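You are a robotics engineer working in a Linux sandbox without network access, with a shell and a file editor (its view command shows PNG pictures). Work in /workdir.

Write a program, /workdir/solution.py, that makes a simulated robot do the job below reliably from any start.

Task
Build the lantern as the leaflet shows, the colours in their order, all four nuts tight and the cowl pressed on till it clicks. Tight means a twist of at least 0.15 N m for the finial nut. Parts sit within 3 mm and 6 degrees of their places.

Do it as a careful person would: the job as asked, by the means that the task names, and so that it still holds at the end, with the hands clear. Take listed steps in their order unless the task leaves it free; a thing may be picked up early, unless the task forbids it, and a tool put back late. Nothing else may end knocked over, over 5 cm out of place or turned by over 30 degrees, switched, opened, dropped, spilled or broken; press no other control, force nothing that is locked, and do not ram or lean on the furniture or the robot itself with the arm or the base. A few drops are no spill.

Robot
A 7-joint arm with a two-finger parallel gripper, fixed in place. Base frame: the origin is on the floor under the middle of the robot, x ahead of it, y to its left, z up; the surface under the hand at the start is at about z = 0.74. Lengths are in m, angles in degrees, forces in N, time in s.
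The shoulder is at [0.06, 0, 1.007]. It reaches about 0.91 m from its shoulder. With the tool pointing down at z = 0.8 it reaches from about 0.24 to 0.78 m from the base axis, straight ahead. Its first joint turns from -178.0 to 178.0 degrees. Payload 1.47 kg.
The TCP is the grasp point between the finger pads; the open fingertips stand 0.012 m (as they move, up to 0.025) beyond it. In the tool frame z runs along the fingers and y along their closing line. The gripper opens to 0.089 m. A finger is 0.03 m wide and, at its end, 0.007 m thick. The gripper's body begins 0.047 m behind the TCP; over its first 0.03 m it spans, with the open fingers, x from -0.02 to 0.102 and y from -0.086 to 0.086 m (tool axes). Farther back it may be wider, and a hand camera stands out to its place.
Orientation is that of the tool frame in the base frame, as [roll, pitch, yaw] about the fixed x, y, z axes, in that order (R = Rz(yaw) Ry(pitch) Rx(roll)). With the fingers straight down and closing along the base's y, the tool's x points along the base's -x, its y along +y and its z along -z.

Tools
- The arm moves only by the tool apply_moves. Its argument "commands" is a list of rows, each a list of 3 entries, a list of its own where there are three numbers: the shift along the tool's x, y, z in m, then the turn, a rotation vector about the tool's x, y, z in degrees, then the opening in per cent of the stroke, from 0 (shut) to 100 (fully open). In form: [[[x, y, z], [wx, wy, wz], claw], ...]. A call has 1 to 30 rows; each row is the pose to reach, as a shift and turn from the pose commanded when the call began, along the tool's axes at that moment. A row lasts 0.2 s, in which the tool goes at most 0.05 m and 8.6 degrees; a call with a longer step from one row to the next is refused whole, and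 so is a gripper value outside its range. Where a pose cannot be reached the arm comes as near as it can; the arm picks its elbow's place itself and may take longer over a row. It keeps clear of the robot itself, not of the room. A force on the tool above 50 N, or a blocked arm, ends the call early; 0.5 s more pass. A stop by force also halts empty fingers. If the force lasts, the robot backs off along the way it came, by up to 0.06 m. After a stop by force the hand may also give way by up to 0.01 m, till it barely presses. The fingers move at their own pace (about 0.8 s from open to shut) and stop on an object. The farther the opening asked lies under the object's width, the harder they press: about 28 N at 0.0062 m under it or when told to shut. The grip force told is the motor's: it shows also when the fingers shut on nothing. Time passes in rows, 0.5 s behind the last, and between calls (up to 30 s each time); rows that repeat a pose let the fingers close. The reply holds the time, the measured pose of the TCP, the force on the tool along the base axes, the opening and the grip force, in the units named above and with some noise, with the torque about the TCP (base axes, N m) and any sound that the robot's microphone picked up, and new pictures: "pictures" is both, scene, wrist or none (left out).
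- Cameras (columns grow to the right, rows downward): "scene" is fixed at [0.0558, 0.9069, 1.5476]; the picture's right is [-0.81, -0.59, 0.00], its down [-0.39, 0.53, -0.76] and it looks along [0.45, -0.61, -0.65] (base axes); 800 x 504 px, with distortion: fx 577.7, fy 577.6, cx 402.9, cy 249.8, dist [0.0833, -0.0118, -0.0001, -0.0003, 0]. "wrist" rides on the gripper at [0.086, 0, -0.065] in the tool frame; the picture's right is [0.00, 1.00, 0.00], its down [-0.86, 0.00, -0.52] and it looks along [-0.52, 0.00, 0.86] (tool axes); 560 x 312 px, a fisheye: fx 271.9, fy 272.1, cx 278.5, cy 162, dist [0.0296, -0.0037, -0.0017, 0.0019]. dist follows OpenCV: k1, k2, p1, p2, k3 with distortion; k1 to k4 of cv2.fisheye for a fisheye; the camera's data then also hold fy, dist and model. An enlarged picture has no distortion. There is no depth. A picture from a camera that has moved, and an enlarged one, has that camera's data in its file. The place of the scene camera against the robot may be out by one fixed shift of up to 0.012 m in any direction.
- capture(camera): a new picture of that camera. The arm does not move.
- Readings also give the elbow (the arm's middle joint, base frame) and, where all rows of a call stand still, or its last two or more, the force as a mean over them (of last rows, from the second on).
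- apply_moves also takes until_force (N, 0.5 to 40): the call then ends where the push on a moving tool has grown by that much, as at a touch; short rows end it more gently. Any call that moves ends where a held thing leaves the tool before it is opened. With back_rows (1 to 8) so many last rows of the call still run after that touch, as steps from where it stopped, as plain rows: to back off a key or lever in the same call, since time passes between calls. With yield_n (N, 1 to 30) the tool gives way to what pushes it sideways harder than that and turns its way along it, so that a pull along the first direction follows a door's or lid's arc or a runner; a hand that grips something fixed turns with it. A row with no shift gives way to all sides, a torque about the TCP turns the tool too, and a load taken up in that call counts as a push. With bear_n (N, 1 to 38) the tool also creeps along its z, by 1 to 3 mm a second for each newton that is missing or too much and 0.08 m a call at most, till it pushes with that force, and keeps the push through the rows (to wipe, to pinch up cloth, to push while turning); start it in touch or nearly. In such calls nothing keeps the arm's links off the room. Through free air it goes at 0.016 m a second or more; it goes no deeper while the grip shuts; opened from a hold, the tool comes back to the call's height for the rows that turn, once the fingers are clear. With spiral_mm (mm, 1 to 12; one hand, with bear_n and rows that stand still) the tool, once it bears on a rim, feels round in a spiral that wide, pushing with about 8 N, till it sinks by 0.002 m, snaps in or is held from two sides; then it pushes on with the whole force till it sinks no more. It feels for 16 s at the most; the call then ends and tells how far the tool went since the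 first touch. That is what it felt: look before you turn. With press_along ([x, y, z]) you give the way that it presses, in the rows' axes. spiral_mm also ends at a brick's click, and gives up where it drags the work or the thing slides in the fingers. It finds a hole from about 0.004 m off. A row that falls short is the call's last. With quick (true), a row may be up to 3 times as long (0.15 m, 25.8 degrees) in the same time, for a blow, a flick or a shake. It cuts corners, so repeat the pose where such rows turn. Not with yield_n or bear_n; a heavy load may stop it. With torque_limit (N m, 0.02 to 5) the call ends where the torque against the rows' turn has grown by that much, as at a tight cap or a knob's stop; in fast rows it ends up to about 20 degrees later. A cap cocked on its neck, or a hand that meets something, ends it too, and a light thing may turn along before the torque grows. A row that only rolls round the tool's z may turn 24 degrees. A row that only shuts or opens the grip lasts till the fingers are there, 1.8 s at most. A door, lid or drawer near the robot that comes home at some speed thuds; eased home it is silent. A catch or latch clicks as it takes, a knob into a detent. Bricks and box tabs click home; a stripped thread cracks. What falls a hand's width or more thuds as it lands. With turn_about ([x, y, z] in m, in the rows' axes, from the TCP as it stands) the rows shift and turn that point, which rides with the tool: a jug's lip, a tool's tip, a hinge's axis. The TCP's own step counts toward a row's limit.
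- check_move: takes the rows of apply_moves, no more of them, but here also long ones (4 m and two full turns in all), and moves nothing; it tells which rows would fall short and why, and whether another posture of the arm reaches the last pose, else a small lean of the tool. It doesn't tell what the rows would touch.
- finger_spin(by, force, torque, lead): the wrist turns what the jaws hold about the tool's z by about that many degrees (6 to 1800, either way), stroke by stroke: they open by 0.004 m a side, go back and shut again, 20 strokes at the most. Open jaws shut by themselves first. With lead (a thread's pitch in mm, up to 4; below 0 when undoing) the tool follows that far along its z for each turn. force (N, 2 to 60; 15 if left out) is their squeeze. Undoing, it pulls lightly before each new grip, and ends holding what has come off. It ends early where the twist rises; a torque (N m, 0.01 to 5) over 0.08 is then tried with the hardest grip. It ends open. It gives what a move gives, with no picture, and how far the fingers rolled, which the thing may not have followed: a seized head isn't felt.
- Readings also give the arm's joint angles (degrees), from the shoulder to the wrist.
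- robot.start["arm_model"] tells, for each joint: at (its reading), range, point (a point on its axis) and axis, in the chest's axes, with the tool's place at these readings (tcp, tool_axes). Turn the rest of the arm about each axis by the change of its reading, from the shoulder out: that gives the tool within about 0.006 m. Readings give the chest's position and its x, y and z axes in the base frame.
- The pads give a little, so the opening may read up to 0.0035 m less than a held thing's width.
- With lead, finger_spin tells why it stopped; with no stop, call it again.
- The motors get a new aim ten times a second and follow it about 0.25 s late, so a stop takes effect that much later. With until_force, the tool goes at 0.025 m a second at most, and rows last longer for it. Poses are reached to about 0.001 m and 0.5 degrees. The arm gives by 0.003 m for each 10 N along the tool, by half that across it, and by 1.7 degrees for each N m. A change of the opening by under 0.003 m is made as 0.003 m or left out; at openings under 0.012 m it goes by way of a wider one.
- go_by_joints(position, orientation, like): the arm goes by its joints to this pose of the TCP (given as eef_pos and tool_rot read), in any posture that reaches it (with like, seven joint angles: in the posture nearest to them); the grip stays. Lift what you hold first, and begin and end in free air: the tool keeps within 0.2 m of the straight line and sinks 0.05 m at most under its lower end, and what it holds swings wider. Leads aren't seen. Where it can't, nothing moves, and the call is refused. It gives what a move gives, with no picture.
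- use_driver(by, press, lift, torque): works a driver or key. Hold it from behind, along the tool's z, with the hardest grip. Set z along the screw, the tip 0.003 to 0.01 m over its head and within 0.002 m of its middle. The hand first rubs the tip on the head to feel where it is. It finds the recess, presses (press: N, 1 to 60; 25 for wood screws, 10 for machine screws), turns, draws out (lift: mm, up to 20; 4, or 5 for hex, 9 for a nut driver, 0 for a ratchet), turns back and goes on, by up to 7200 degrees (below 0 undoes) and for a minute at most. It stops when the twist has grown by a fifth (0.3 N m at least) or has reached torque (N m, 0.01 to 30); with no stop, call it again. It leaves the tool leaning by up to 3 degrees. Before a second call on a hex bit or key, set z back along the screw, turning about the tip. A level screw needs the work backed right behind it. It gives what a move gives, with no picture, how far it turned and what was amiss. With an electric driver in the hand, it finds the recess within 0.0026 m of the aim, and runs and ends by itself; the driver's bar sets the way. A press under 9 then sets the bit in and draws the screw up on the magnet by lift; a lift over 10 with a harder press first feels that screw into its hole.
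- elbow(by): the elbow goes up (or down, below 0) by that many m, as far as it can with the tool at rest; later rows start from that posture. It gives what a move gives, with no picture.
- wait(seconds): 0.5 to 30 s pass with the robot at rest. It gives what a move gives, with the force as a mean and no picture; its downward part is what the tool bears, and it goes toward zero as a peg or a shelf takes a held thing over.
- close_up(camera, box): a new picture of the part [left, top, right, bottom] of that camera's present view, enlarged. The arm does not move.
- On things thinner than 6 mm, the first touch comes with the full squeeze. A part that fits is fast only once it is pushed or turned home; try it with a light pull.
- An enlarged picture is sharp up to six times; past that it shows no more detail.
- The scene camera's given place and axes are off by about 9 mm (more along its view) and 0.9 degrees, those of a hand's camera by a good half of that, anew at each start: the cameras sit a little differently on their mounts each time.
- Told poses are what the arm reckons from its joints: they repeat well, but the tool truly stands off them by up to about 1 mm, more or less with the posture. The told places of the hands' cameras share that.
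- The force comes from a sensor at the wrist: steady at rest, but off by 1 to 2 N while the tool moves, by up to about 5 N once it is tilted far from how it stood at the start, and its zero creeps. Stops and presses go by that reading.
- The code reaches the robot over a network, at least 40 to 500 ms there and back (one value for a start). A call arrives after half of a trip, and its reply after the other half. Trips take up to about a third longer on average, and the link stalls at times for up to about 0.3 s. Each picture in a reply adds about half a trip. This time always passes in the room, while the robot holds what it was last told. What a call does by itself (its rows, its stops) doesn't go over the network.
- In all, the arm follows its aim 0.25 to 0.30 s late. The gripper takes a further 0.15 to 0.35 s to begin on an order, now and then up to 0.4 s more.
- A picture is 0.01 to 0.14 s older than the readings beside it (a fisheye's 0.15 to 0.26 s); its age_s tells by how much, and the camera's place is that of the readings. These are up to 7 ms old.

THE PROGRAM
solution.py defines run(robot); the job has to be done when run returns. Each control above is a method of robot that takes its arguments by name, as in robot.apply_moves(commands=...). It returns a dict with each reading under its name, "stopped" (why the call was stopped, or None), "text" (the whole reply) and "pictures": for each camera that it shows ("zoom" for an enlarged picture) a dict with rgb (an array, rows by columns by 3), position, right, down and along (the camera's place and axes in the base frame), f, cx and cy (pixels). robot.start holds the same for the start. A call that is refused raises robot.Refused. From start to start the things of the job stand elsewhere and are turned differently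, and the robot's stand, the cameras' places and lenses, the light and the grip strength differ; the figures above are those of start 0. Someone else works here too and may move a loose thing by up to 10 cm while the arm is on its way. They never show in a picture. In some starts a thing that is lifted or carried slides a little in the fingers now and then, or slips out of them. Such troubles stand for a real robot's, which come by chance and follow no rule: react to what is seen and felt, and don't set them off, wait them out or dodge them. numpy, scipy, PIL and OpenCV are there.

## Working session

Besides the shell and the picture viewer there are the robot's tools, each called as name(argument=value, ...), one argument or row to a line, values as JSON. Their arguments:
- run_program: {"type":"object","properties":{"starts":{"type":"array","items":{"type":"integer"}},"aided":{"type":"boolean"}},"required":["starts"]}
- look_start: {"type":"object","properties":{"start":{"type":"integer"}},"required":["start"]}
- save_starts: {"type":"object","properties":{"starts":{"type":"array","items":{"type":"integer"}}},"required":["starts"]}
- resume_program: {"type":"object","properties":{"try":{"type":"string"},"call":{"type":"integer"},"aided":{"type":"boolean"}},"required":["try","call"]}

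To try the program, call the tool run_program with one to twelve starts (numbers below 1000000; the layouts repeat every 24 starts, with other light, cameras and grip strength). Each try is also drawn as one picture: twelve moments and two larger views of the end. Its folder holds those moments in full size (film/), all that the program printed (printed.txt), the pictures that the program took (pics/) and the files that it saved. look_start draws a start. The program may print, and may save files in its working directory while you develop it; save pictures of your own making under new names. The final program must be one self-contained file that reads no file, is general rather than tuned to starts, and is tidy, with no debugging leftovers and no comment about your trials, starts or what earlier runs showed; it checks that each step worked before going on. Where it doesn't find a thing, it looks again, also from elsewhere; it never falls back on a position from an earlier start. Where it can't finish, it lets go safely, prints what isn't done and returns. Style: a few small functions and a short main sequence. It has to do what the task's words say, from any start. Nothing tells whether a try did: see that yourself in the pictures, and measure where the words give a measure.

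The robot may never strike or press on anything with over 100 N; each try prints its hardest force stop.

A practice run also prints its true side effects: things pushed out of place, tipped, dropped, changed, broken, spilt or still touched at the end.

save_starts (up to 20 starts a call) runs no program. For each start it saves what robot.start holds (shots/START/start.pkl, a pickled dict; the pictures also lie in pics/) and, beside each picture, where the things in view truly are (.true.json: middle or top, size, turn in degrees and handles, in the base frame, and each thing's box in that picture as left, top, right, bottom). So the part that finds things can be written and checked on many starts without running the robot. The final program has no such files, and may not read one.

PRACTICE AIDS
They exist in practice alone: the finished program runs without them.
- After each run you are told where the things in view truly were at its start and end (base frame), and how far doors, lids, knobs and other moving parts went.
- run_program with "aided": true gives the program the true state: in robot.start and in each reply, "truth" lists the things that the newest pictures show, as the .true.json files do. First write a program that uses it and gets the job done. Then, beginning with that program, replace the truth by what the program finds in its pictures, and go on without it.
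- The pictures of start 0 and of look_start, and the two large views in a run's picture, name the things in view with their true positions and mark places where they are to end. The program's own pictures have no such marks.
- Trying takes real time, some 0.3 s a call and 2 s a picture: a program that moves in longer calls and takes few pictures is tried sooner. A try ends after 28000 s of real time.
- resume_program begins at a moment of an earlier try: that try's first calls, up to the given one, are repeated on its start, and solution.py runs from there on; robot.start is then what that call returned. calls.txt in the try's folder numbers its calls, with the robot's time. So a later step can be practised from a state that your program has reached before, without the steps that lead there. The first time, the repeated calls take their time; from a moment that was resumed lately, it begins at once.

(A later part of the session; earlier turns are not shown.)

```bash
cd /workdir && sed -n 280,300p runs/066_start85/log2.txt | cut -c1-400; grep -n "def drag_clear" -A48 solution.py
```

```text
    lean 89 heading 37 weight 14.4 [0.65 0.66]
  inspect #39 [161] [383.7 274.8 751.1] sup 0.66 t 370 err [ 0.4  0.1 -0.7] tilt 90/89 dyaw 90.0
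  grasp price 113.1 roll 177 tilt 0 lean 91
  drag 2.6 [ 40.02   0.47   0.79 -70.02   0.  ] [0.218 0.067]
    move [395.  365.2 951. ] [0.1, -0.4, -0.3] 0.0281  
    miss [ 0.02  0.27  0.6   0.   -0.07  0.02]
    move [421.1 311.5 959.8] [0.2, -0.5, -0.3] 0.0  
    move [423.2 304.9 809.9] [0.1, -0.7, -0.4] 0.0  
    miss [-0.05  0.31  0.93  0.   -0.   -0.1 ]
    move [423.4 305.5 782.8] [-0.2, -0.3, 0.3] 0.0 stopped in row 10: the force on the tool changed by as much as was asked; the commanded po 
    [166] apply_moves {'bear_n': 8, 'press_along': [np.float64(1.3223975476886226e-17), np.float64(-1.2246469402963723e-16), np.float64(1.0)]} t: 393.4 | eef_pos: [0.5795, 0.3524, 0.7721] | tool_rot: [179.9, -0.4, -30.0] | wrist_force: [0.4, 0.4, 2.7] | torque: [0.07, 0.03, -0.01] | width: 0.0 | finger_force: 0.1 | joint angles: [29.8, 43.9, 5.8, 86.7, -5.8, 49.6, 67.7] | elbow: [0.2669, 0.124, 1.
  dragged t: 393.4|eef_pos: [0.5795, 0.3524, 0.7721]|tool_rot: [179.9, -0.4, -30.0]|wrist_force: [0.4, 0.4, 2.7]|torque: [0.07, 0.03, -0.01]|width: 0.0|finger_force: 0.1|joint angles: [29.8, 43.9, 5.8, 86.7, -5.8, 49.6, 67.7]|elbow: [0.2669, 0.124, 1.1818]|joints allow a turn about the tool's z of: [130.0, -2
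    move [578.4 352.  802. ] [0.0, -0.5, -0.5] 0.0  
    miss [-0.75  0.9   0.1  -0.   -0.1  -0.  ]
SETBACK the hand cannot get at the green pane 0.0 None t 395 [578. 352. 802.] None
    move [ 554.8  335.2 1099.8] [0.2, -0.8, -0.4] 0.012  
    miss [ 0.51 -0.02  0.2  -0.1  -0.07 -0.  ]
    move [ 213.6  324.7 1100.3] [0.7, 0.0, -0.5] 0.012  
    miss [-0.59  1.27 -0.62  0.26 -0.2   0.08]
    move [ 343.8  335.9 1100. ] [0.7, 0.3, -0.8] 0.012  
    miss [-0.21  0.61 -0.16  0.15  0.1   0.07]
1097:def drag_clear(hand, bench, kind, frame):
1098-    """Draw a part out into the open, with the shut fingertips bearing on its top; not one that stands in a rack."""
1099-    price, way = best_drag(apply(frame, kind.bulk), bench.bare, bench.obstacles())
1100-    if price < HOPELESS and (abs(frame[2, 2]) < 0.7 or not kind.rest):
1101-        hand.head_for(*climb(hand.aim, TABLE + 0.15))
1102-        hand.opening, bench.pushed = 0, True
1103-        travel(hand, raised(way[0], 0.02))
1104-        hand.feel(at_height(way[0], bench.top + 0.025), 3)
1105-        path = [at_height(tool, hand.aim[2, 3]) for tool in [way[0]] * 5 + list(way)]
1106-        hand.call("apply_moves", commands=hand.rows(path), bear_n=8, press_along=list(-hand.aim[2, :3]))
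1107-        hand.head_for(raised(hand.aim, 0.03))
1108-
1109-
1110-def take(hand, bench, kind, frame, seat):
1111-    """Grip a loose part and lift it free."""
1112-    hand.straighten()
1113-    frame, first_view = inspect(hand, bench, kind, frame)
1114-    price, yaw, tilt, frame = best_grasp(kind, frame, seat, bench.obstacles())
1115-    if price >= HOPELESS:
1116-        bench.doubts.append(kind.spot(frame, bench.top)[:3, 3])
1117-        drag_clear(hand, bench, kind, frame)
1118-        raise Setback(f"the hand cannot get at the {kind.name}")
1119-    yaw -= heading(frame)
1120-    hand.opening = (kind.width + 14) * MM
1121-    travel(hand, grasp(kind, frame, heading(frame) + yaw, tilt) @ pose((0, 0, -0.025 - kind.slack)))
1122-    view, spot = look_at(hand, kind, frame, 10), kind.spot(frame, bench.top)
1123-    spread = np.minimum(freedom(kind, frame), (2, 2, 0.7, 0, 2, 2))
1124-    seen, support = locate([view], kind.shape, frame, (0, 4, 0, 0, 0, 3) if kind in PANES else (0,) * 6, spread, spot)
1125-    if support < 0.22:
1126-        raise Setback(f"the {kind.name} has been moved")
1127-    frame = at_height(locate([first_view, view], kind.shape, seen, (0,) * 6, spread, spot)[0], frame[2, 3])
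1128-    tool = grasp(kind, frame, heading(frame) + yaw, tilt)
1129-    if not hand.feel(tool, 7) and norm((hand.pose - tool)[:3, 3]) > 0.005:
1130-        if kind.by_edges or kind in bench.upset:
1131-            drag_clear(hand, bench, kind, frame)
1132-        raise Setback(f"the fingers met something at the {kind.name}")
1133-    hand.set_opening(0, pause=2)
1134-    if abs(hand.width / MM - kind.width + 0.5) > 2:
1135-        raise Setback(f"the {kind.name} was not gripped")
1136-    held = centred(inv(hand.pose) @ frame)
1137-    hand.load = Load(kind, held if kind is ROOF else squared(held), frame)
1138-    hand.glide(raised(hand.aim, kind.lift * MM), step=0.012)
1139-
1140-
1141-def centred(held):
1142-    """The pose of a gripped part once the pads have pushed it to their middle."""
1143-    return pose((0, -held[1, 3], 0)) @ held
1144-
1145-
```

```bash
cd /workdir && sed -n 1,480p solution.py
```

```text
"""Build the lantern of the leaflet: socket, candle, posts, panes, roof, nuts and cowl."""
from contextlib import suppress
from dataclasses import dataclass, replace
from itertools import product

import cv2
import numpy as np
from numpy.linalg import inv, norm
from scipy.spatial import KDTree
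from scipy.spatial.transform import Rotation

MM = 0.001
TABLE = 0.74
HIGH = TABLE + 0.36
SHOULDER = np.array([0.06, 0.0, 1.007])
STROKE = 0.0888


class Setback(Exception):
    """A step did not work out; it may be tried again."""


class OutOfReach(Setback):
    """The arm did not get to a pose."""


class DeadEnd(Exception):
    """The job cannot go on."""


# ---------------------------------------------------------------- geometry

def pose(shift=(0, 0, 0), turn=(0, 0, 0)):
    """4 x 4 pose (or a stack of them) from a shift and a rotation vector in degrees."""
    shift = np.asarray(shift, float)
    result = np.zeros(shift.shape[:-1] + (4, 4))
    result[..., :3, :3] = Rotation.from_rotvec(np.array(turn, float), degrees=True).as_matrix()
    result[..., :3, 3] = shift
    result[..., 3, 3] = 1
    return result


def six(frame):
    """The shift and the rotation vector of a pose."""
    return np.r_[frame[:3, 3], Rotation.from_matrix(frame[:3, :3]).as_rotvec(degrees=True)]


def nudge(change):
    return pose(change[..., :3], change[..., 3:])


def apply(frame, points):
    return points @ np.swapaxes(frame[..., :3, :3], -1, -2) + frame[..., None, :3, 3]


def raised(frame, height):
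    return pose((0, 0, height)) @ frame


def at_height(frame, height):
    return raised(frame, height - frame[2, 3])


def wrap(angle, period=360):
    return (angle + period / 2) % period - period / 2


def heading(frame):
    """The turn about the vertical, read from the frame's y axis."""
    return np.degrees(np.arctan2(-frame[0, 1], frame[1, 1]))


def lean(frame):
    """How far the frame's z axis leans from the vertical."""
    return np.degrees(np.arccos(np.clip(frame[2, 2], -1, 1)))


def askew(frame):
    return lean(frame) > 3


def fallen(frame):
    return lean(frame) > 45


def tool_pose(point, yaw, tilt=0.0):
    """Fingers down and camera toward yaw; a tilt swings the fingers toward the camera's side."""
    return pose(point, (0, 0, yaw)) @ pose(turn=(180, 0, 0)) @ pose(turn=(0, tilt, 0))


def to_polar(tool):
    """A tool pose as bearing and distance from the shoulder, height, roll and tilt."""
    x, y, _ = tool[:3, 3] - SHOULDER
    bearing, yaw = np.degrees(np.arctan2(y, x)), heading(tool) + 180
    tilt = np.degrees(np.arctan2(tool[2, 0], -tool[2, 2]))
    return np.array([bearing, np.hypot(x, y), tool[2, 3], wrap(yaw - bearing), tilt])


def from_polar(bearing, distance, height, roll, tilt):
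    angle = np.radians(bearing)
    point = (SHOULDER[0] + distance * np.cos(angle), distance * np.sin(angle), height)
    return tool_pose(point, bearing + roll, tilt)


def ring(radius, z, centre=(0, 0), count=32):
    """A level circle of points; lengths in mm, the result in m."""
    angle = np.arange(count) * 2 * np.pi / count
    return MM * np.c_[centre[0] + radius * np.cos(angle), centre[1] + radius * np.sin(angle),
                      np.full(count, z)]


def oblong(half_x, half_y, z, centre=(0, 0)):
    """The corners of a level rectangle; lengths in mm, the result in m."""
    return MM * np.array([(centre[0] + a * half_x, centre[1] + b * half_y, z)
                          for a, b in ((1, 1), (-1, 1), (-1, -1), (1, -1))])


def lattice(xs, ys, zs, step=5):
    """Points that fill a box; lengths in mm, the result in m."""
    axes = [np.linspace(low, high, int(np.ceil((high - low) / step)) + 1) for low, high in (xs, ys, zs)]
    return MM * np.stack(np.meshgrid(*axes), -1).reshape(-1, 3)


# ---------------------------------------------------------------- pictures

def camera_pose(picture):
    frame = np.eye(4)
    frame[:3] = np.array([picture[key] for key in ("right", "down", "along", "position")]).T
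    frame[:3, :3] = Rotation.from_matrix(frame[:3, :3]).as_matrix()
    return frame


def shrunk(picture, focal):
    """The picture at no more than this focal length."""
    size = len(picture["rgb"])
    scale = round(size * min(1, focal / picture["f"])) / size
    rgb = cv2.resize(picture["rgb"], None, fx=scale, fy=scale, interpolation=cv2.INTER_AREA)
    centre = {key: (picture[key] + 0.5) * scale - 0.5 for key in ("cx", "cy")}
    return {**picture, **centre, "rgb": rgb, "f": picture["f"] * scale}


class View:
    """A picture with the pose of its camera and the patches that the fingers cover."""

    def __init__(self, picture, frame):
        self.picture, self.frame = picture, frame
        self.rgb = picture["rgb"]
        self.free = np.ones(self.rgb.shape[:2], np.float32)
        self.smoothed = {}

    def pixels(self, points, frame=None):
        """Where points of the base frame show in the picture."""
        local = apply(inv(self.frame if frame is None else frame), points)
        lens, off_axis = self.picture, norm(local[..., :2], axis=-1, keepdims=True) + 1e-12
        if lens.get("model") == "fisheye":
            angle = np.arctan2(off_axis, local[..., 2:])
            radius = angle * np.polyval([*lens["dist"][::-1], 1], np.minimum(angle, 1.4) ** 2)
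        else:
            radius = off_axis / np.maximum(local[..., 2:], MM)
        focal = (lens["f"], lens.get("fy", lens["f"]))
        return local[..., :2] / off_axis * radius * focal + (lens["cx"], lens["cy"])

    def cover(self, corners):
        outline = cv2.convexHull(np.clip(self.pixels(corners), -9999, 9999).astype(np.int32))
        cv2.fillConvexPoly(self.free, outline, 0.0)

    def tones(self, blur):
        if blur not in self.smoothed:
            self.smoothed[blur] = cv2.GaussianBlur(np.sqrt(self.rgb / np.float32(255)), (0, 0), blur)
        return self.smoothed[blur]

    def sees(self, pixels):
        return sample(self.free, pixels) > 0.99


def sample(image, pixels):
    """The image's values at a table of pixel positions; zero outside it."""
    table = np.asarray(pixels, np.float32)
    values = cv2.remap(image, table.reshape(-1, table.shape[-2], 2), None, cv2.INTER_LINEAR)
    return values.reshape(table.shape[:-1] + image.shape[2:])


def edge_points(view, shape, frame, gap=6):
    """Points on the edges that a shape shows, in its own frame, with the outward normals in the
    picture and the change of colour to expect from outside to inside.

    A shape is a list of (style, change, corners): a "solid" shows the outline of its corners,
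    a "stump" that outline without its foot; "top" and "under" are loops on a face that looks that way.
    """
    found, camera = [], (inv(frame) @ view.frame)[:3, 3]
    for style, change, corners in shape:
        facing = {"top": 1, "under": -1}.get(style)
        if facing and facing * (camera[2] - corners[0, 2]) < 0.2 * norm(camera - corners[0]):
            continue
        spots = np.float32(view.pixels(apply(frame, corners)))
        order = np.arange(len(corners)) if facing else cv2.convexHull(spots, returnPoints=False)[:, 0]
        outward = np.sign(cv2.contourArea(spots[order], True)) * np.array([1, -1])
        for i, j in zip(order, np.roll(order, -1)):
            run = spots[j] - spots[i]
            at_foot = max(corners[i, 2], corners[j, 2]) == corners[:, 2].min()
            if norm(run) > 0.1 and not (style == "stump" and at_foot):
                count = int(np.clip(norm(run) / gap, 1, 100))
                found += [(corners[i] + (corners[j] - corners[i]) * (k + 0.5) / count,
                           run[::-1] * outward / norm(run), change) for k in range(count)]
    return [np.array(column) for column in zip(*found)]


def contrast(step, changes):
    """How much of a step in colour goes the expected way; all of it where no way is expected."""
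    return np.where(changes.any(axis=-1), np.maximum((step * changes).sum(axis=-1), 0), norm(step, axis=-1))


def nearest_edges(view, spots, normals, changes, reach):
    """How far along each normal the best edge lies, in pixels, and whether there is one."""
    offsets = np.arange(-reach - 1.5, reach + 1.6, 0.5)
    lines = spots[:, None] + normals[:, None] * offsets[:, None]
    tangents = (normals[:, ::-1] * (1, -1))[:, None]
    profile = sum(sample(view.tones(1.0), lines + tangents * side) for side in (-2, 0, 2)) / 3
    slope, offsets = contrast(profile[:, :-2] - profile[:, 2:], changes[:, None]), offsets[1:-1]
    best = np.argmax((slope * np.exp(-0.5 * (offsets / reach) ** 2))[:, 1:-1], axis=1) + 1
    before, peak, after = (slope[np.arange(len(best)), best + k] for k in (-1, 0, 1))
    fraction = 0.5 * (before - after) / np.minimum(before - 2 * peak + after, -1e-9)
    found = (peak >= np.maximum(before, after)) & (peak > 0.01) & view.sees(lines).all(axis=1)
    return offsets[best] + 0.5 * np.clip(fraction, -1, 1), found


def solve(misses, values, spread, scale):
    """Robust Gauss-Newton steps on misses(values), with a pull of the values toward zero."""
    for _ in range(4):
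        miss = misses(values)
        slopes = np.array([misses(values + step) - miss for step in np.diag(spread) * 0.001]).T / 0.001
        weighted = slopes.T * (0.25 / (1 + (miss / scale) ** 2))
        change = np.linalg.solve(weighted @ slopes + np.eye(len(values)), weighted @ miss + values / spread)
        values = values - change * spread
    return values


def fit_edges(views, shape, frames, values, spread, reaches):
    """Tune values till the shape lies on the pictures' edges; frames(values, view) gives the poses
    of the shape and of the camera. Returns the values and the share of the edges that were met."""
    for reach in reaches:
        matches, visible = [], 0
        for view in views:
            frame, camera = frames(values, view)
            points, normals, changes = edge_points(view, shape, view.frame @ inv(camera) @ frame)
            spots = view.pixels(apply(frame, points), camera)
            offsets, found = nearest_edges(view, spots, normals, changes, reach)
            edges = spots + normals * offsets[:, None]
            matches.append((view, points[found], edges[found], normals[found]))
            visible += view.sees(spots).sum()

        def misses(trial):
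            parts = []
            for view, points, edges, normals in matches:
                frame, camera = frames(trial, view)
                parts.append(((view.pixels(apply(frame, points), camera) - edges) * normals).sum(axis=1))
            return np.concatenate(parts)

        values = solve(misses, values, spread, max(0.7, reach / 4))
    return values, (np.abs(misses(values)) < 1.5).sum() / max(visible, 30)


def best_shift(view, shape, guess, pivot, spans):
    """The change of pose about the pivot, within the spans, that lays the shape on the most edges."""
    points, normals, changes = edge_points(view, shape, guess, gap=12)
    points = apply(inv(pivot) @ guess, points)
    step = np.clip(max(spans[:3]) / 10, 0.4 * MM, 1.5 * MM)
    steps = [step] * 3 + [np.degrees(step / norm(np.cross(axis, points), axis=1).max()) for axis in np.eye(3)]
    counts = [min(int(span / size), 20) for span, size in zip(spans, steps)]
    axes = [np.linspace(-span, span, 2 * count + 1) * (count > 0) for span, count in zip(spans, counts)]
    shifts = np.stack(np.meshgrid(*axes), -1).reshape(-1, 6)
    width = max(1.5, 0.6 * step * view.picture["f"] / norm(guess[:3, 3] - view.frame[:3, 3]))
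    tones, scores = view.tones(round(width * 0.6, 1)), []
    for batch in np.array_split(shifts, len(shifts) // 2000 + 1):
        spots = view.pixels(apply(pivot @ nudge(batch), points))
        outer, inner = spots + normals * width, spots - normals * width
        strength = contrast(sample(tones, inner) - sample(tones, outer), changes)
        scores.append((strength / (strength + 0.08) * view.sees(outer) * view.sees(inner)).mean(axis=1))
    return shifts[np.argmax(np.concatenate(scores))]


def locate(views, shape, guess, spans, spread, pivot=None):
    """The pose of a shape near a guess, and the share of its edges that the pictures bear out.

    spans and spread tell how far to search and how far the guess may be out, as shifts in mm and
    turns in degrees along the axes of the pivot.
    """
    pivot = guess if pivot is None else pivot
    units = np.array([MM] * 3 + [1] * 3)

    def frames(change, view):
        return pivot @ nudge(change) @ inv(pivot) @ guess, view.frame

    change = best_shift(views[-1], shape, guess, pivot, units * spans) if any(spans) else np.zeros(6)
    change, support = fit_edges(views, shape, frames, change, units * spread + 1e-7, (9, 5, 3, 2))
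    return frames(change, views[0])[0], support


# ---------------------------------------------------------------- the hand

def finger_reach(opening):
    """How far the fingertips stand beyond the TCP; the fingers swing on 55 mm links."""
    return np.sqrt(0.055 ** 2 - (opening / 2 - 0.0095) ** 2) - 0.030


def finger_boxes(opening):
    """The fingers and their links, as x, y and z ranges in the tool frame, in mm."""
    gap, tip = opening / 2 / MM, finger_reach(opening) / MM
    right = [((-15, 15), (gap, gap + 7.5), (tip - 28, tip)),
             ((-15, 15), (gap, gap + 19), (tip - 48, tip - 26)),
             ((-18, 18), (gap, gap + 33), (tip - 60, tip - 42)),
             ((-18, 18), (gap, 0.8 * gap + 55), (-95, tip - 52))]
    return right + [(x, (-y[1], -y[0]), z) for x, y, z in right]


BODY_BOXES = [((-22, 22), (-50, 50), (-80, -47)), ((-36, 36), (-52, 52), (-125, -77)),
              ((-45, 45), (-45, 45), (-260, -125)), ((-62, -30), (-21, 21), (-130, -84)),
              ((70, 108), (-16, 16), (-95, -52)), ((35, 80), (-7, 7), (-125, -75))]


class Hand:
    """Moves the tool to poses of the base frame, and takes pictures with its camera."""

    def __init__(self, robot):
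        self.robot, self.heard = robot, ""
        self.note(robot.start)
        self.aim = self.pose.copy()
        self.opening, self.load = STROKE, None
        self.lens = robot.start["pictures"]["wrist"]
        self.mount = inv(self.pose) @ camera_pose(self.lens)
        self.camera_fix = np.eye(4)

    def note(self, reply):
        self.reply, self.width = reply, reply["width"]
        self.heard += str(reply.get("heard", ""))
        self.pose = pose(reply["eef_pos"], Rotation.from_euler("xyz", reply["tool_rot"], True).as_rotvec(True))
        return reply

    def call(self, control, **arguments):
        """Use a control that moves the tool by itself."""
        self.note(getattr(self.robot, control)(**arguments))
        self.aim = self.pose.copy()
        return self.reply

    def rows(self, path):
        changes = [six(inv(self.aim) @ frame) for frame in path]
        return [[list(change[:3]), list(change[3:]), 100 * min(self.opening / STROKE, 1)] for change in changes]

    def path(self, start, goal, step):
        """Poses on an arc round the shoulder, turning the way that the last joint allows."""
        first, last = to_polar(start), to_polar(goal)
        joint = self.reply["joint angles"][6]
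        if start is self.aim:
            first[3] = wrap(first[3] + joint) - joint
        last[0] = first[0] + wrap(last[0] - first[0])
        bearing, distance, height, roll, tilt = last - first
        length = norm([np.radians(bearing) * max(first[1], last[1]), distance, height])
        count = int(max(length / step, norm([bearing + roll, tilt]) / 7.5)) + 1
        return [from_polar(*(first + (last - first) * k / count)) for k in range(1, count + 1)]

    def follow(self, path, **options):
        """Run through the poses; tells whether the tool got to the end."""
        while path:
            count = 22 if len(path) > 30 or norm(six(inv(self.aim) @ path[-1])[3:]) > 120 else 30
            stretch, path = [self.aim] + path[:count], path[count:]
            self.note(self.robot.apply_moves(commands=self.rows(stretch[1:]), **options))
            self.aim = stretch[-1]
            if "out of reach" in self.reply["text"]:
                self.aim = self.pose.copy()
                raise OutOfReach("the arm does not get there")
            if self.reply["stopped"]:
                self.aim = self.stopping_place(stretch)
                return False
        return True

    def stopping_place(self, stretch):
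        """The pose on the stretch that lies nearest to the tool."""
        places = [a @ nudge(six(inv(a) @ b) * share) for a, b in zip(stretch, stretch[1:])
                  for share in np.linspace(0, 1, 21)]
        misses = [norm(six(inv(self.pose) @ place) * [1, 1, 1, MM, MM, MM]) for place in places]
        return places[np.argmin(misses)] if min(misses) < 3 * MM else self.pose.copy()

    def glide(self, *goals, step=0.035):
        """Go through free air by way of the goals, and come to rest."""
        path, start = [], self.aim
        for goal in goals:
            path += self.path(start, goal, step)
            start = goal
        if not self.follow(path + [start] * 2):
            raise Setback("the arm was stopped: " + self.reply["stopped"])
        miss = six(inv(self.aim) @ self.pose)
        if norm(miss[:3]) > 0.007 or norm(miss[3:]) > 3:
            self.aim = self.pose.copy()
            raise Setback("the arm fell short")
        self.aim = self.aim @ nudge(0.3 * miss)

    def head_for(self, *goals):
        """Glide as far toward the goals as the arm gets."""
        with suppress(Setback):
            self.glide(*goals, step=0.045)

    def change_posture(self, goal):
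        """Rise, and go by the joints to a high goal: in a plain posture if that reaches it, else in any."""
        self.head_for(*climb(self.aim, HIGH))
        bearing, _, _, roll, _ = to_polar(goal)
        angles = Rotation.from_matrix(goal[:3, :3]).as_euler("xyz", degrees=True)
        for wish in ({"like": [bearing, -5, 0, 105, 0, 80, -roll]}, {}):
            with suppress(self.robot.Refused):
                self.call("go_by_joints", position=list(goal[:3, 3]), orientation=list(angles), **wish)
                break

    def straighten(self):
        """Where the elbow has strayed or the wrist has flipped, go back to the plain posture."""
        _, _, elbow, _, wrist, _, _ = self.reply["joint angles"]
        if max(abs(elbow), abs(wrist)) > 30:
            self.change_posture(from_polar(np.clip(to_polar(self.aim)[0], -90, 90), 0.45, HIGH, 0, 0))

    def feel(self, goal, force, step=0.004):
        """Go to the goal unless something resists with this force; tells whether the way was free."""
        return self.follow(self.path(self.aim, goal, step), until_force=force)

    def set_opening(self, opening, pause=0):
        """Open or shut the fingers, after a pause of so many rows."""
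        rows = self.rows([self.aim] * pause)
        self.opening = float(opening)
        self.note(self.robot.apply_moves(commands=rows + self.rows([self.aim])))

    def look(self, points=None):
        """A picture of the hand's camera, enlarged to the given points if there are any."""
        if points is None:
            picture = self.robot.capture(camera="wrist")["pictures"]["wrist"]
        else:
            spots = View(self.lens, self.pose @ self.mount @ self.camera_fix).pixels(points)
            size = np.array(self.lens["rgb"].shape[1::-1])
            low = np.clip(spots.min(axis=0), 0, size - 40)
            high = np.clip(spots.max(axis=0), low + 40, size)
            picture = self.robot.close_up(camera="wrist", box=[int(v) for v in (*low, *high)])["pictures"]["zoom"]
            picture = shrunk(picture, 600)
        view = View(picture, camera_pose(picture) @ self.camera_fix)
        view.tool = camera_pose(picture) @ inv(self.mount)
        margin = (-7, 7) if points is None else (-0.5, 0.5)
        for box in finger_boxes(self.width):
            view.cover(apply(view.tool, lattice(*np.add(box, margin), step=15)))
        return view


# ---------------------------------------------------------------- the parts

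@dataclass(eq=False)
class Kind:
    """What is known of a sort of part, in mm. Its frame stands at the middle of its foot, z up."""
    name: str
    looks: list                 # (material, points): what a survey sees at these points
    bulk: np.ndarray            # points that the hand has to keep clear of
    shape: list = None          # its edges, for edge_points
    period: float = 0           # it looks alike after this turn; 0 for a round part
    width: float = 0            # what it measures between the fingers
    band: tuple = None          # the heights between which the fingers touch it
    rest: float = 0             # how high its foot stands above the table where it is laid out
    stand: np.ndarray = None    # its share of the rack that it stands in
    lift: float = 10            # how far it has to go straight up to come free
    travel: float = 0           # how far above its seat it first meets the lantern
    proud: float = 0            # how far above its seat it stays till it is screwed or pressed home
    gap: float = 0              # how far apart the fingertips are when they press on its top
    guises: tuple = ()          # (pose over the table, period, looks) for other ways in which it may be found
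    leans: tuple = (0,)         # the angles from upright at which it can come to rest
    by_edges: bool = False      # whether it is a fallen pane, to be taken by its side edges

    @property
    def slack(self):
        """How far it can slide in the fingers, in m."""
        return (self.band[1] - self.band[0]) * MM

    @property
    def height(self):
        return self.bulk[:, 2].max()

    @property
    def outline(self):
        return np.vstack([corners for _, _, corners in self.shape])
```

```bash
cd /workdir && sed -n 480,930p solution.py
```

```text
        return np.vstack([corners for _, _, corners in self.shape])

    def spot(self, frame, height):
        """The level pose under the middle of the part, at this height."""
        x, y, _ = apply(frame, np.array([[0, 0, self.height / 2]]))[0]
        return pose((x, y, height), (0, 0, heading(frame)))

    def resting(self, angle):
        """Its pose on a table at the origin, with its top leaning toward x by the angle."""
        frame = pose(turn=(0, angle, 0)) @ pose((0, 0, -self.height / 2))
        return raised(frame, -apply(frame, self.outline)[:, 2].min())


@dataclass
class Load:
    """A part in the fingers."""
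    kind: Kind
    held: np.ndarray            # its pose in the tool's frame
    origin: np.ndarray          # where it was taken from


def disc(radius, z):
    return np.vstack([ring(radius, z, count=12), ring(radius / 2, z, count=6)])


def border(half_x, half_y, z, step=20):
    points = lattice((-half_x, half_x), (-half_y, half_y), (z, z), step)
    return points[(np.abs(points[:, :2]) / MM > (half_x - 0.1, half_y - 0.1)).any(axis=1)]


def lathe(*profile, centre=(0, 0), count=32):
    """Points on a round body, from (radius, height) pairs."""
    return np.vstack([ring(radius, z, centre, count) for radius, z in profile])


def block(half_x, half_y, *heights):
    return np.vstack([oblong(half_x, half_y, z) for z in heights])


def pane(colour, tint):
    face = [(material, apply(pose((0, 0, 0.05), (90, 0, 0)), border(41 + margin, 50 + margin, 0, 30)))
            for material, margin in ((colour, -5), ("not " + colour, 7))]
    return Kind(colour + " pane", period=180, width=4, band=(70, 100), rest=12, lift=45, travel=100,
                looks=[(colour, lattice((-36, 36), (0, 0), (44, 92), 24)),
                       ("not " + colour, np.vstack([lattice((-48, 48), (0, 0), (68, 92), 96),
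                                                    lattice((-36, 36), (0, 0), (108, 108), 24)])),
                       ("wood", lattice((-44, 44), (-16, 16), (12, 12), 88))],
                guises=[(pose((0, 0.05, z), (90, 0, 0)), 180, face) for z in (0.002, 0.016, 0.034)],
                bulk=lattice((-41, 41), (-2, 2), (10, 100), 8), stand=lattice((-50, 50), (-25, 25), (20, 20), 8),
                shape=[("stump", np.array(tint), np.vstack([block(41.3, 1.8, 20, 98), oblong(39.7, 1.7, 99.5)])),
                       ("top", ANY, oblong(39.7, 1.7, 99.5))])


def edgewise(kind, frame):
    """A fallen pane as a part of its own, with y across its width. The fingers go near its end, or to its
    middle if it leans on the next pane, and let it only so far into its grooves."""
    low = 80 if fallen(frame) else 44
    corners = np.vstack([block(1.8, 39.7, 0, 100), block(2, 41.3, 2, 98)])
    return replace(kind, by_edges=True, width=82.6, band=(low, low + 20), travel=low - 22, leans=(90,),
                   bulk=lattice((-2, 2), (-41, 41), (0, 100), 8), shape=[("solid", kind.shape[0][1], corners)])


# Changes of colour across an edge, from outside to inside.
ANY, DARKER = np.zeros(3), np.full(3, -0.58)
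WARMER, CREAMIER = np.array([0.6, 0.2, -0.8]), np.array([0.75, 0.3, -0.55])

CORNERS = [(48, 48), (48, -48), (-48, 48), (-48, -48)]
RECESSES = [("top", DARKER, ring(23.14, 18))] + [("top", DARKER, oblong(10.38, 10.38, 18, at)) for at in CORNERS]
ROD_TIPS = [("stump", WARMER, lathe((3, 120), (3, 132), (2, 134), centre=at, count=16)) for at in CORNERS]
LEANING = pose(turn=(0, 30, 0))
STANDING_POST = [("black", lattice((0, 0), (0, 0), (10, 100), 30)), ("not black", ring(24, 100, count=12))]
LYING_POST = [("black", lattice((-4, -4), (0, 0), (6, 99), 16)), ("black", lattice((0, 0), (-6, 6), (6, 99), 16)),
              ("not black", lattice((-4, -4), (-24, 24), (5, 100), 48)),
              ("not black", lattice((-4, -4), (0, 0), (-18, 123), 141))]

LEAFLET = Kind("leaflet", period=360, bulk=apply(LEANING, lattice((0, 0), (-210, 210), (0, 297), 10)),
               looks=[("paper", apply(LEANING, lattice((0, 0), (-200, 200), (8, 8), 20))),
                      ("table", lattice((-15, -15), (-200, 200), (0, 0), 40)),
                      ("table", lattice((20, 40), (-235, 235), (0, 0), 470))])
BASE = Kind("base", period=90, shape=[("solid", DARKER, block(74.8, 74.8, 0, 10))],
            looks=[("black", border(66, 66, 16)), ("black", disc(40, 16)), ("not black", border(85, 85, 16))],
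            bulk=np.vstack([lattice((-75, 75), (-75, 75), (18, 18), 8)]
                           + [ring(3, z, at, 6) for at in CORNERS for z in range(22, 135, 8)]))
SOCKET = Kind("socket", width=44.5, band=(6.5, 20), travel=4, gap=30, leans=(0, 90, 180),
              looks=[("brass", ring(17, 16, count=12)), ("table", ring(33, 4, count=12))],
              bulk=lathe((22.3, 0), (22.3, 10), (22.3, 20)),
              shape=[("solid", WARMER, lathe((21.3, 0), (22.3, 1), (22.3, 19.2))), ("top", ANY, ring(21.9, 19.7)),
                     ("top", DARKER, ring(19.3, 19.7)), ("under", ANY, ring(21.5, 0.2))])
CANDLE = Kind("candle", width=37, band=(21, 43), travel=17, gap=13, leans=(0, 90),
              looks=[("wax", disc(12, 40)), ("table", ring(36, 24, count=12))],
              bulk=lathe((18.5, 0), (18.5, 15), (18.5, 30), (18.5, 45), (1, 54)),
              shape=[("solid", CREAMIER, lathe((17.1, 0), (18.5, 1.4), (18.5, 42.3), (16, 45)))])
POST = Kind("post", period=90, width=20, band=(72, 105), rest=25, lift=45, travel=120, gap=12, leans=(0, 70, 90),
            looks=STANDING_POST + [("wood", ring(22, 0, count=12))],
            guises=[(pose(), 0, STANDING_POST)]
            + [(pose((-0.0525, 0, z), (0, 90, 0)), 180, LYING_POST) for z in (0.01, 0.035)],
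            bulk=lattice((-10, 10), (-10, 10), (0, 105), 10),
            stand=np.vstack([lattice((-30, 30), (-30, 30), (0, 0), 8), lathe((3, 12), (3, 24), (3, 35), count=4)]),
            shape=[("solid", DARKER, np.vstack([oblong(9, 9, 0), block(10, 10, 1, 105)])),
                   ("top", DARKER, oblong(3.4, 3.4, 105))])
GREEN, RED = pane("green", (-0.58, 0.79, -0.21)), pane("red", (0.8, -0.53, -0.27))
YELLOW, BLUE = pane("yellow", (0.46, 0.36, -0.82)), pane("blue", (-0.47, -0.35, 0.82))
PANES = (GREEN, RED, YELLOW, BLUE)
ROOF = Kind("roof", period=90, width=32, band=(31, 52), travel=16, leans=(0, 15),
            looks=[("copper", border(62, 62, 4)), ("table", border(80, 80, 4))],
            guises=[(pose((0, 0, 0.03), (0, 4, 0)), 90,
                     [("copper", border(62, 62, 4)), ("not copper", border(80, 80, 4))])],
            bulk=np.vstack([lattice((-70, 70), (-70, 70), (6, 6), 8), lathe((28, 16), (16, 28), (16, 40), (16, 52))]
                           + [border(70, 70, z, 10) for z in range(-100, 0, 10)]),
            shape=[("solid", WARMER, block(70, 70, 0, 5)), ("top", DARKER, ring(12.85, 52))]
            + [("top", DARKER, ring(3.8, 5, at, 16)) for at in CORNERS])
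NUT = Kind("nut", width=24.6, band=(1.5, 11), travel=10, proud=6.2, leans=(0, 90, 180),
           looks=[("brass", disc(6, 12)), ("table", ring(20, 4, count=12))],
           bulk=lathe((12.3, 0), (12.3, 11), (3, 19)),
           shape=[("solid", WARMER,
                   lathe((12.3, 0), (12.3, 10.9), (9.7, 14.9), (7.9, 16.6), (5.6, 17.8), (2.9, 18.6))),
                  ("under", DARKER, ring(3.2, 0))])
COWL = Kind("cowl", width=41.6, band=(2, 15), travel=10, proud=1.5, leans=(0, 90, 144, 180),
            looks=[("copper", ring(14, 16, count=12)), ("table", ring(31, 4, count=12))],
            bulk=lathe((21, 0), (21, 14), (4, 27)),
            shape=[("solid", WARMER, lathe((20.4, 0), (20.8, 14.1))), ("top", ANY, ring(20.8, 14.1)),
                   ("top", ANY, ring(3.2, 26.9, count=16)), ("under", ANY, ring(16.2, 0))])

# The leaflet's steps: each part with its seat on the base; x points away from the robot, y to the left.
STEPS = [(kind, pose(np.multiply(seat, MM), (0, 0, turn))) for kind, seat, turn in (
    [(SOCKET, (0, 0, 14), 0), (CANDLE, (0, 0, 17.5), 0)]
    + [(POST, (*at, 14), 0) for at in CORNERS]
    + [(GREEN, (0, 48, 18), 0), (RED, (48, 0, 18), 90), (YELLOW, (0, -48, 18), 0), (BLUE, (-48, 0, 18), 90)]
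    + [(ROOF, (0, 0, 119), 0)]
    + [(NUT, (*at, 125), 0) for at in CORNERS]
    + [(COWL, (0, 0, 161), 0)])]


# ---------------------------------------------------------------- finding things on the table

# Ranges of lightness, strength of colour and hue, all measured against the table's colour.
MATERIALS = {"table": ((-0.6, 0.5), (-1, 0.07), (-999, 999)), "black": ((-9, -0.8), (-1, 0.3), (-999, 999)),
             "paper": ((-0.3, 9), (0.07, 0.35), (10, 75)), "wax": ((0.15, 9), (0.1, 0.45), (40, 85)),
             "copper": ((-9, 9), (0.45, 9), (32, 54)), "brass": ((-9, 9), (0.3, 9), (60, 88)),
             "yellow": ((-9, 9), (0.4, 9), (60, 82)), "green": ((-9, 9), (0.2, 9), (84, 165)),
             "blue": ((-9, 9), (0.2, 9), (-130, -25)), "red": ((-9, 9), (0.4, 9), (-15, 33)),
             "wood": ((-0.7, 0.7), (0.35, 0.9), (44, 64))}


def log_colours(view):
    return np.log(cv2.GaussianBlur(view.rgb + np.float32(8), (0, 0), 0.7))


def table_colour(views, centre):
    """The commonest colour in the arm's working range toward the centre."""
    facing = pose((SHOULDER[0], 0, TABLE), (0, 0, to_polar(pose(centre))[0]))
    points = apply(facing, lattice((380, 700), (-300, 300), (0, 0), 25))
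    colours = np.vstack([sample(log_colours(view), view.pixels(points))[view.sees(view.pixels(points))]
                         for view in views])
    red, green, blue = colours.T
    traits = np.c_[red - green, blue - green, green / 8]
    alike = norm(traits[:, None] - traits, axis=2) < 0.05
    return np.median(colours[alike[np.argmax(alike.sum(axis=1))]], axis=0)


def materials(view, colour):
    """For each material, the pixels that show it."""
    red, green, blue = np.moveaxis(log_colours(view) - colour, -1, 0)
    traits = green, np.hypot(red - green, green - blue), np.degrees(np.arctan2(green - blue, red - green))
    masks = {name: np.all([(low < trait) & (trait < high) for trait, (low, high) in zip(traits, ranges)], axis=0)
             for name, ranges in MATERIALS.items()}
    masks.update({"not " + name: ~mask for name, mask in masks.items()})
    return {name: mask * view.free for name, mask in masks.items()}


class Survey:
    """Maps of what the table holds, made from several pictures."""
    CELL = 0.004

    def __init__(self, views, centre):
        self.views, self.spots, self.maps = views, {}, {}
        steps = np.arange(-0.7, 0.7, self.CELL)
        self.grid = np.dstack(np.meshgrid(centre[0] + steps, centre[1] + steps, 0.0))
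        self.colour = table_colour(views, centre)
        self.masks = [materials(view, self.colour) for view in views]
        top = cv2.morphologyEx(np.uint8(self.share("table", TABLE) > 0.5), cv2.MORPH_OPEN, np.ones((9, 9)))
        patches = cv2.findContours(top, cv2.RETR_EXTERNAL, cv2.CHAIN_APPROX_SIMPLE)[0]
        outline = cv2.convexHull(np.vstack([patch for patch in patches if cv2.contourArea(patch) > top.sum() / 20]))
        self.room = cv2.erode(cv2.fillConvexPoly(np.zeros_like(top), outline, 1), np.ones((7, 7)))
        self.room[norm((self.grid - SHOULDER)[..., :2], axis=2) > 0.92] = 0

    def share(self, material, height):
        """For each cell, the share of the pictures that show this material at this height."""
        level = round(height / self.CELL)
        if level not in self.spots:
            self.spots[level] = [np.float32(view.pixels(self.grid + (0, 0, level * self.CELL))) for view in self.views]
        if (material, level) not in self.maps:
            shown = sum(sample(masks[material], spots) for masks, spots in zip(self.masks, self.spots[level]))
            seen = sum(sample(view.free, spots) for view, spots in zip(self.views, self.spots[level]))
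            self.maps[material, level] = shown / np.maximum(seen, 1)
        return self.maps[material, level]

    def fit(self, looks, stance):
        """For each cell, how well the pictures agree with a part that stands or lies there in this way."""
        score = np.float32(self.room | (looks is LEAFLET.looks))
        for material, points in looks:
            score *= sum(np.roll(self.share(material, z), (-round(y / self.CELL), -round(x / self.CELL)), (0, 1))
                         for x, y, z in apply(stance, points)) / len(points)
        return cv2.GaussianBlur(score, (0, 0), 0.6)

    def slant(self, kind, frame):
        """The pose near the given one in which an upset pane best fits the pictures, found by random trials."""
        chance, middle = np.random.default_rng(0), pose((0, 0, 0.05))
        best = np.array([frame @ middle])
        for reach in (1, 0.7, 0.5, 0.35, 0.25, 0.15, 0.1, 0.05):
            changes = chance.normal(size=(3000, 6)) * reach * (0.02, 0.02, 0.02, 40, 40, 40)
            trials, scores = chance.choice(best, len(changes)) @ nudge(changes), 1
            for material, points in kind.guises[0][2]:
                spots = [view.pixels(apply(trials @ inv(middle), points)) for view in self.views]
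                shown = sum(sample(masks[material], at) for masks, at in zip(self.masks, spots))
                seen = sum(sample(view.free, at) for view, at in zip(self.views, spots))
                scores *= shown.sum(axis=1) / np.maximum(seen.sum(axis=1), 2 * len(points))
            best = trials[np.argsort(-scores)[:50]]
        seen = best[0] @ pose(turn=(180 * (best[0, 2, 2] < 0), 0, 0)) @ inv(middle)
        if lean(seen) > 22:
            return seen
        in_slot = 0.007 < seen[2, 3] - TABLE < 0.024 and not fallen(frame)
        return frame if in_slot else kind.spot(seen, seen[2, 3])

    def occupy(self, points):
        """Rule out the room that these points take up."""
        for column, row in np.rint((points[:, :2] - self.grid[0, 0, :2]) / self.CELL).astype(int):
            cv2.circle(self.room, (column, row), 3, 0, -1)

    def find(self, kind, count, doubts=()):
        """The likeliest poses of such parts; other guises and doubted places count for less."""
        guises = [(pose((0, 0, kind.rest * MM)), kind.period * (kind is not POST), kind.looks), *kind.guises]
        ways = [(looks, pose((0, 0, TABLE), (0, 0, yaw)) @ stance)
                for stance, period, looks in guises for yaw in range(0, max(period, 1), 4)]
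        scores = np.array([self.fit(looks, stance) * (1 if looks is kind.looks else 0.5) for looks, stance in ways])
        best, found = scores.max(axis=0), []
        if doubts:
            best[np.any([norm(self.grid[..., :2] - place[:2], axis=2) < 0.05 for place in doubts], axis=0)] *= 0.6
        while len(found) < count and best.max() > 0.12:
            cell = np.unravel_index(np.argmax(best), best.shape)
            found.append(pose(self.grid[cell]) @ ways[scores.argmax(axis=0)[cell]][1])
            self.occupy(apply(found[-1], kind.bulk))
            best *= self.room
        return found


def look_round(hand, centre, shift):
    """Pictures of the whole table, from far and near by turns; shift moves the viewpoints."""
    bearings = to_polar(tool_pose(centre, 0))[0] + np.arange(-60, 46, 15) + 5 * shift
    if to_polar(hand.aim)[0] > bearings.mean():
        bearings = bearings[::-1]
    views = []
    for k, bearing in enumerate(bearings):
        distance, tilt = (0.47, 38) if k % 2 else (0.39, 26)
        hand.head_for(from_polar(bearing, distance + 0.03 * shift, HIGH, 0, tilt))
        views.append(hand.look())
    return views


def viewpoint(point, distance, yaw, tilt):
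    """The tool pose from which the camera sees the point at this distance, clear of the fingers."""
    sight = np.array([0.086, 0, -0.065]) + distance * np.array([-0.4, 0, 0.917])
    return tool_pose(point, yaw, tilt) @ pose(-sight)


def circle_base(hand, base):
    """Close pictures from all round the base."""
    centre, bearing, views = raised(base, 0.04)[:3, 3], to_polar(base)[0], []
    for distance, roll, tilt, aside in ((0.34, 0, 25, 0), (0.29, 0, 0, 0.12), (0.28, -45, 0, 0), (0.28, -135, 0, 0),
                                        (0.36, -90, 0, 0), (0.29, 0, 0, -0.12), (0.28, 45, 0, 0), (0.28, 135, 0, 0)):
        hand.head_for(viewpoint(centre, distance, bearing + roll, tilt) @ pose((0, aside, 0)))
        views.append(hand.look(apply(base, np.vstack([oblong(85, 85, 10), oblong(55, 55, 134)]))))
    return views


def calibrate(hand, base, far_views):
    """Find out how the camera truly sits on the hand, from views of the base; returns the base's pose."""
    views = circle_base(hand, base)

    def frames(values, view):
        return base @ nudge(values[:6]), view.frame @ nudge(values[6:])

    spread = np.array([0.02, 0.02, 0.0005, 0.1, 0.1, 5, 0.01, 0.01, 0.01, 0.6, 0.6, 0.6])
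    values, _ = fit_edges(far_views, BASE.shape, frames, np.zeros(12), spread, (9, 5))
    values, _ = fit_edges(views, BASE.shape, frames, values, spread, (30, 15, 8))
    values, support = fit_edges(views, RECESSES + ROD_TIPS, frames, values, spread, (14, 8, 5, 3, 3, 2))
    if support < 0.4:
        raise Setback("the base did not show clearly")
    hand.camera_fix = hand.camera_fix @ nudge(values[6:])
    return base @ nudge(values[:6])


# ---------------------------------------------------------------- choosing how to hold things

TILTS = (-31, 66)           # how far the tool may tilt near the table
HOPELESS = 100              # the price of what cannot be done


def wrist(tool):
    """Where the arm's wrist joint stands for a pose of the tool."""
    flange = tool[:3, 3] - 0.247 * tool[:3, 2]
    inward = SHOULDER - flange
    inward -= (inward @ tool[:3, 2]) * tool[:3, 2]
    return flange + 0.076 * inward / norm(inward)


def overreach(tool):
    """By how much the pose lies beyond the arm's comfortable reach; below zero within it."""
    return norm(wrist(tool) - SHOULDER) - 0.622


def strain(tool):
    """A price for stretching the arm beyond its comfortable reach."""
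    return (max(overreach(tool), 0) / 0.004) ** 2 + HOPELESS * (overreach(tool) > 0.023)


def within_reach(tool):
    """The pose, drawn in toward the shoulder as far as need be."""
    place = to_polar(tool)
    while overreach(from_polar(*place)) > 0 and place[1] > 0.3:
        place[1] -= 2 * MM
    return from_polar(*place)


def climb(tool, height):
    """The way up from a pose to a height: straight, as long as the arm reaches."""
    levels = np.linspace(tool[2, 3], max(height, tool[2, 3]), 5)[1:]
    return [within_reach(at_height(tool, level)) for level in levels]


def above_table(tool, width, table):
    """The pose, raised as far as the hand needs to grip at this width without touching the table."""
    corners = np.vstack([lattice(*box, step=999) for box in finger_boxes(width) + BODY_BOXES])
    return raised(tool, max(0, table + 1.5 * MM - apply(tool, corners)[:, 2].min()))


def clearance(tool, opening, obstacles):
    """The least distance from the hand and the wrist to the obstacles' points."""
    joint = wrist(tool)
    room = min(norm(obstacles - joint, axis=1).min() - 0.095, joint[2] - TABLE - 0.055)
    points = apply(inv(tool), obstacles[norm(obstacles - tool[:3, 3], axis=1) < 0.3])[:, None] / MM
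    boxes = np.array(finger_boxes(opening) + BODY_BOXES)
    outside = np.maximum(boxes[..., 0] - points, points - boxes[..., 1])
    return (MM * (norm(np.maximum(outside, 0), axis=-1) + np.minimum(outside.max(axis=-1), 0))).min(initial=room)


def awkwardness(tool, rise, opening, obstacles):
    """A price for a pose from which the tool has to rise straight: high if it is out of reach or
    cramped, a little if it is rolled or tilted, and more if the tilt stretches the wrist out."""
    _, _, _, roll, tilt = to_polar(tool)
    backed_off = tool @ pose((0, 0, -0.05))
    price = (roll / 100) ** 2 + 10 * (abs(roll) > 150) + abs(tilt) / 10
    price += (max(0, tilt * np.cos(np.radians(roll)) - 25) / 10) ** 2
    price += max(strain(tool), strain(backed_off), strain(raised(tool, rise)))
    price += HOPELESS * (abs(roll) > 168 or not TILTS[0] < tilt < TILTS[1])
    if price < HOPELESS:
        room = min(clearance(tool, opening, obstacles), clearance(backed_off, opening, obstacles))
        price += (max(0, 0.014 - room) / 0.003) ** 2 + HOPELESS * (room < 0)
    return price


def grasp(kind, frame, yaw, tilt):
    """The tool pose at which the pads lie on the part's band, or on its waist if it has fallen over."""
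    low, high = np.multiply(kind.band, MM)
    tip = finger_reach(kind.width * MM)
    if fallen(frame):
        waist = apply(frame, np.array([[0, 0, max(low, high / 2)]]))[0]
        tool = tool_pose(waist, yaw, tilt) @ pose((0, 0, 0.009 - tip))
        return above_table(tool, kind.width * MM, apply(frame, kind.outline)[:, 2].min() - 2 * MM * kind.by_edges)
    foot, middle = apply(frame, np.array([[0, 0, low], [0, 0, (low + high) / 2]]))
    tool = tool_pose(middle, yaw, tilt) @ pose((0.3 * tilt * MM, 0, (high - low) / 2 - tip))
    corners = apply(tool, np.array([[-0.015, 0, tip], [0.015, 0, tip]]))
    return raised(tool, foot[2] - corners[:, 2].min())


def likenesses(frame, period):
    """The poses in which a part of this period looks the same as in the given one."""
    return [frame @ pose(turn=(0, 0, turn)) for turn in np.arange(0, 360, period or 15)]


def cheapest(options):
    return min(options, key=lambda option: option[0])


def best_seating(kind, seat, held, obstacles):
    """The price and the pose of the seat's likeness that the hand can best put the held part in."""
    rise, opening = kind.travel * MM + kind.slack, (kind.width + 10) * MM
    return cheapest([(awkwardness(frame @ inv(held), rise, opening, obstacles), frame)
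                     for frame in likenesses(seat, kind.period)])


def best_parking(load, spots, obstacles):
    """The price and the pose in which the load is best put on one of the spots: as upright as can be."""
    kind, options = load.kind, []
    for rank, spot in enumerate(spots):
        for angle, place in product(kind.leans, likenesses(spot, 0)):
            if angle < lean(load.origin) + 20 or kind.by_edges:
                frame = place @ kind.resting(angle)
                tool = above_table(frame @ inv(load.held), kind.width * MM, spot[2, 3])
                price = rank / 3 + angle / 3 + awkwardness(tool, 0.05, (kind.width + 12) * MM, obstacles)
                options.append((price, frame))
    return cheapest(options)


def sequel(kind, frame, seat, tool, obstacles):
    """A price for what has to follow a grasp: righting the part, taking it anew, or seating it."""
    tilt = to_polar(tool)[4]
    if kind.by_edges:
        seating = best_seating(kind, seat, squared(inv(tool) @ frame), obstacles)[0]
        return HOPELESS if abs(frame[2, 1]) > 0.07 else min(seating, 60)
    if fallen(frame):
        righting = (lean(frame) if lean(frame) < 135 else 90) * np.sign(-tool[:3, 1] @ frame[:3, 1])
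        return 30 * (not TILTS[0] < tilt + righting < TILTS[1])
    if askew(frame):
        return 40 * abs(tool[:3, 1] @ frame[:3, 2])
    if kind.period:
        return best_seating(kind, seat, inv(tool) @ frame, obstacles)[0]
    return 8 * (abs(tilt) > 2)


def best_grasp(kind, frame, seat, obstacles):
    """The price, yaw and tilt of the best way to take a part, and its pose as that grasp sees it."""
    if abs(frame[2, 2]) > 0.85:
        ways = [(heading(like), frame if kind is ROOF else like)
                for like in likenesses(frame, 0 if kind is ROOF else kind.period)]
    else:
        ends = [frame] + [frame @ pose((0, 0, kind.height), (180, 0, 0))] * (kind is POST or kind.by_edges)
        ways = [(heading(end) + turn, end) for end in ends for turn in (0, 180)]
    options = []
    for tilt in sorted(range(-30, 61, 5), key=abs):
        for yaw, like in ways:
            tool = grasp(kind, like, yaw, tilt)
            price = awkwardness(tool, kind.lift * MM, (kind.width + 14) * MM, obstacles)
            if price < HOPELESS:
                price += sequel(kind, like, seat, tool, obstacles)
            options.append((price, yaw, tilt, like))
        if cheapest(options)[0] < abs(tilt) / 10 + 0.5:
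            break
    return cheapest(options)


def best_drag(body, spots, obstacles):
    """The price of drawing the part with these points out to one of the spots, and the tool's way for it.
    The way should not lead down the part's own slope, where the fingers would slide off."""
    top, plan = np.r_[body[:, :2].mean(axis=0), body[:, 2].max()], KDTree(obstacles[:, :2])
    slope = np.linalg.lstsq((body - top)[:, :2], body[:, 2], rcond=None)[0]

    def hindrance(spot):
        shift = (spot - top) * (1, 1, 0)
        swept = np.vstack(body + np.linspace(0, shift, int(norm(shift) / 0.015) + 2)[:, None])
        gaps, nearest = plan.query(swept[:, :2])
```

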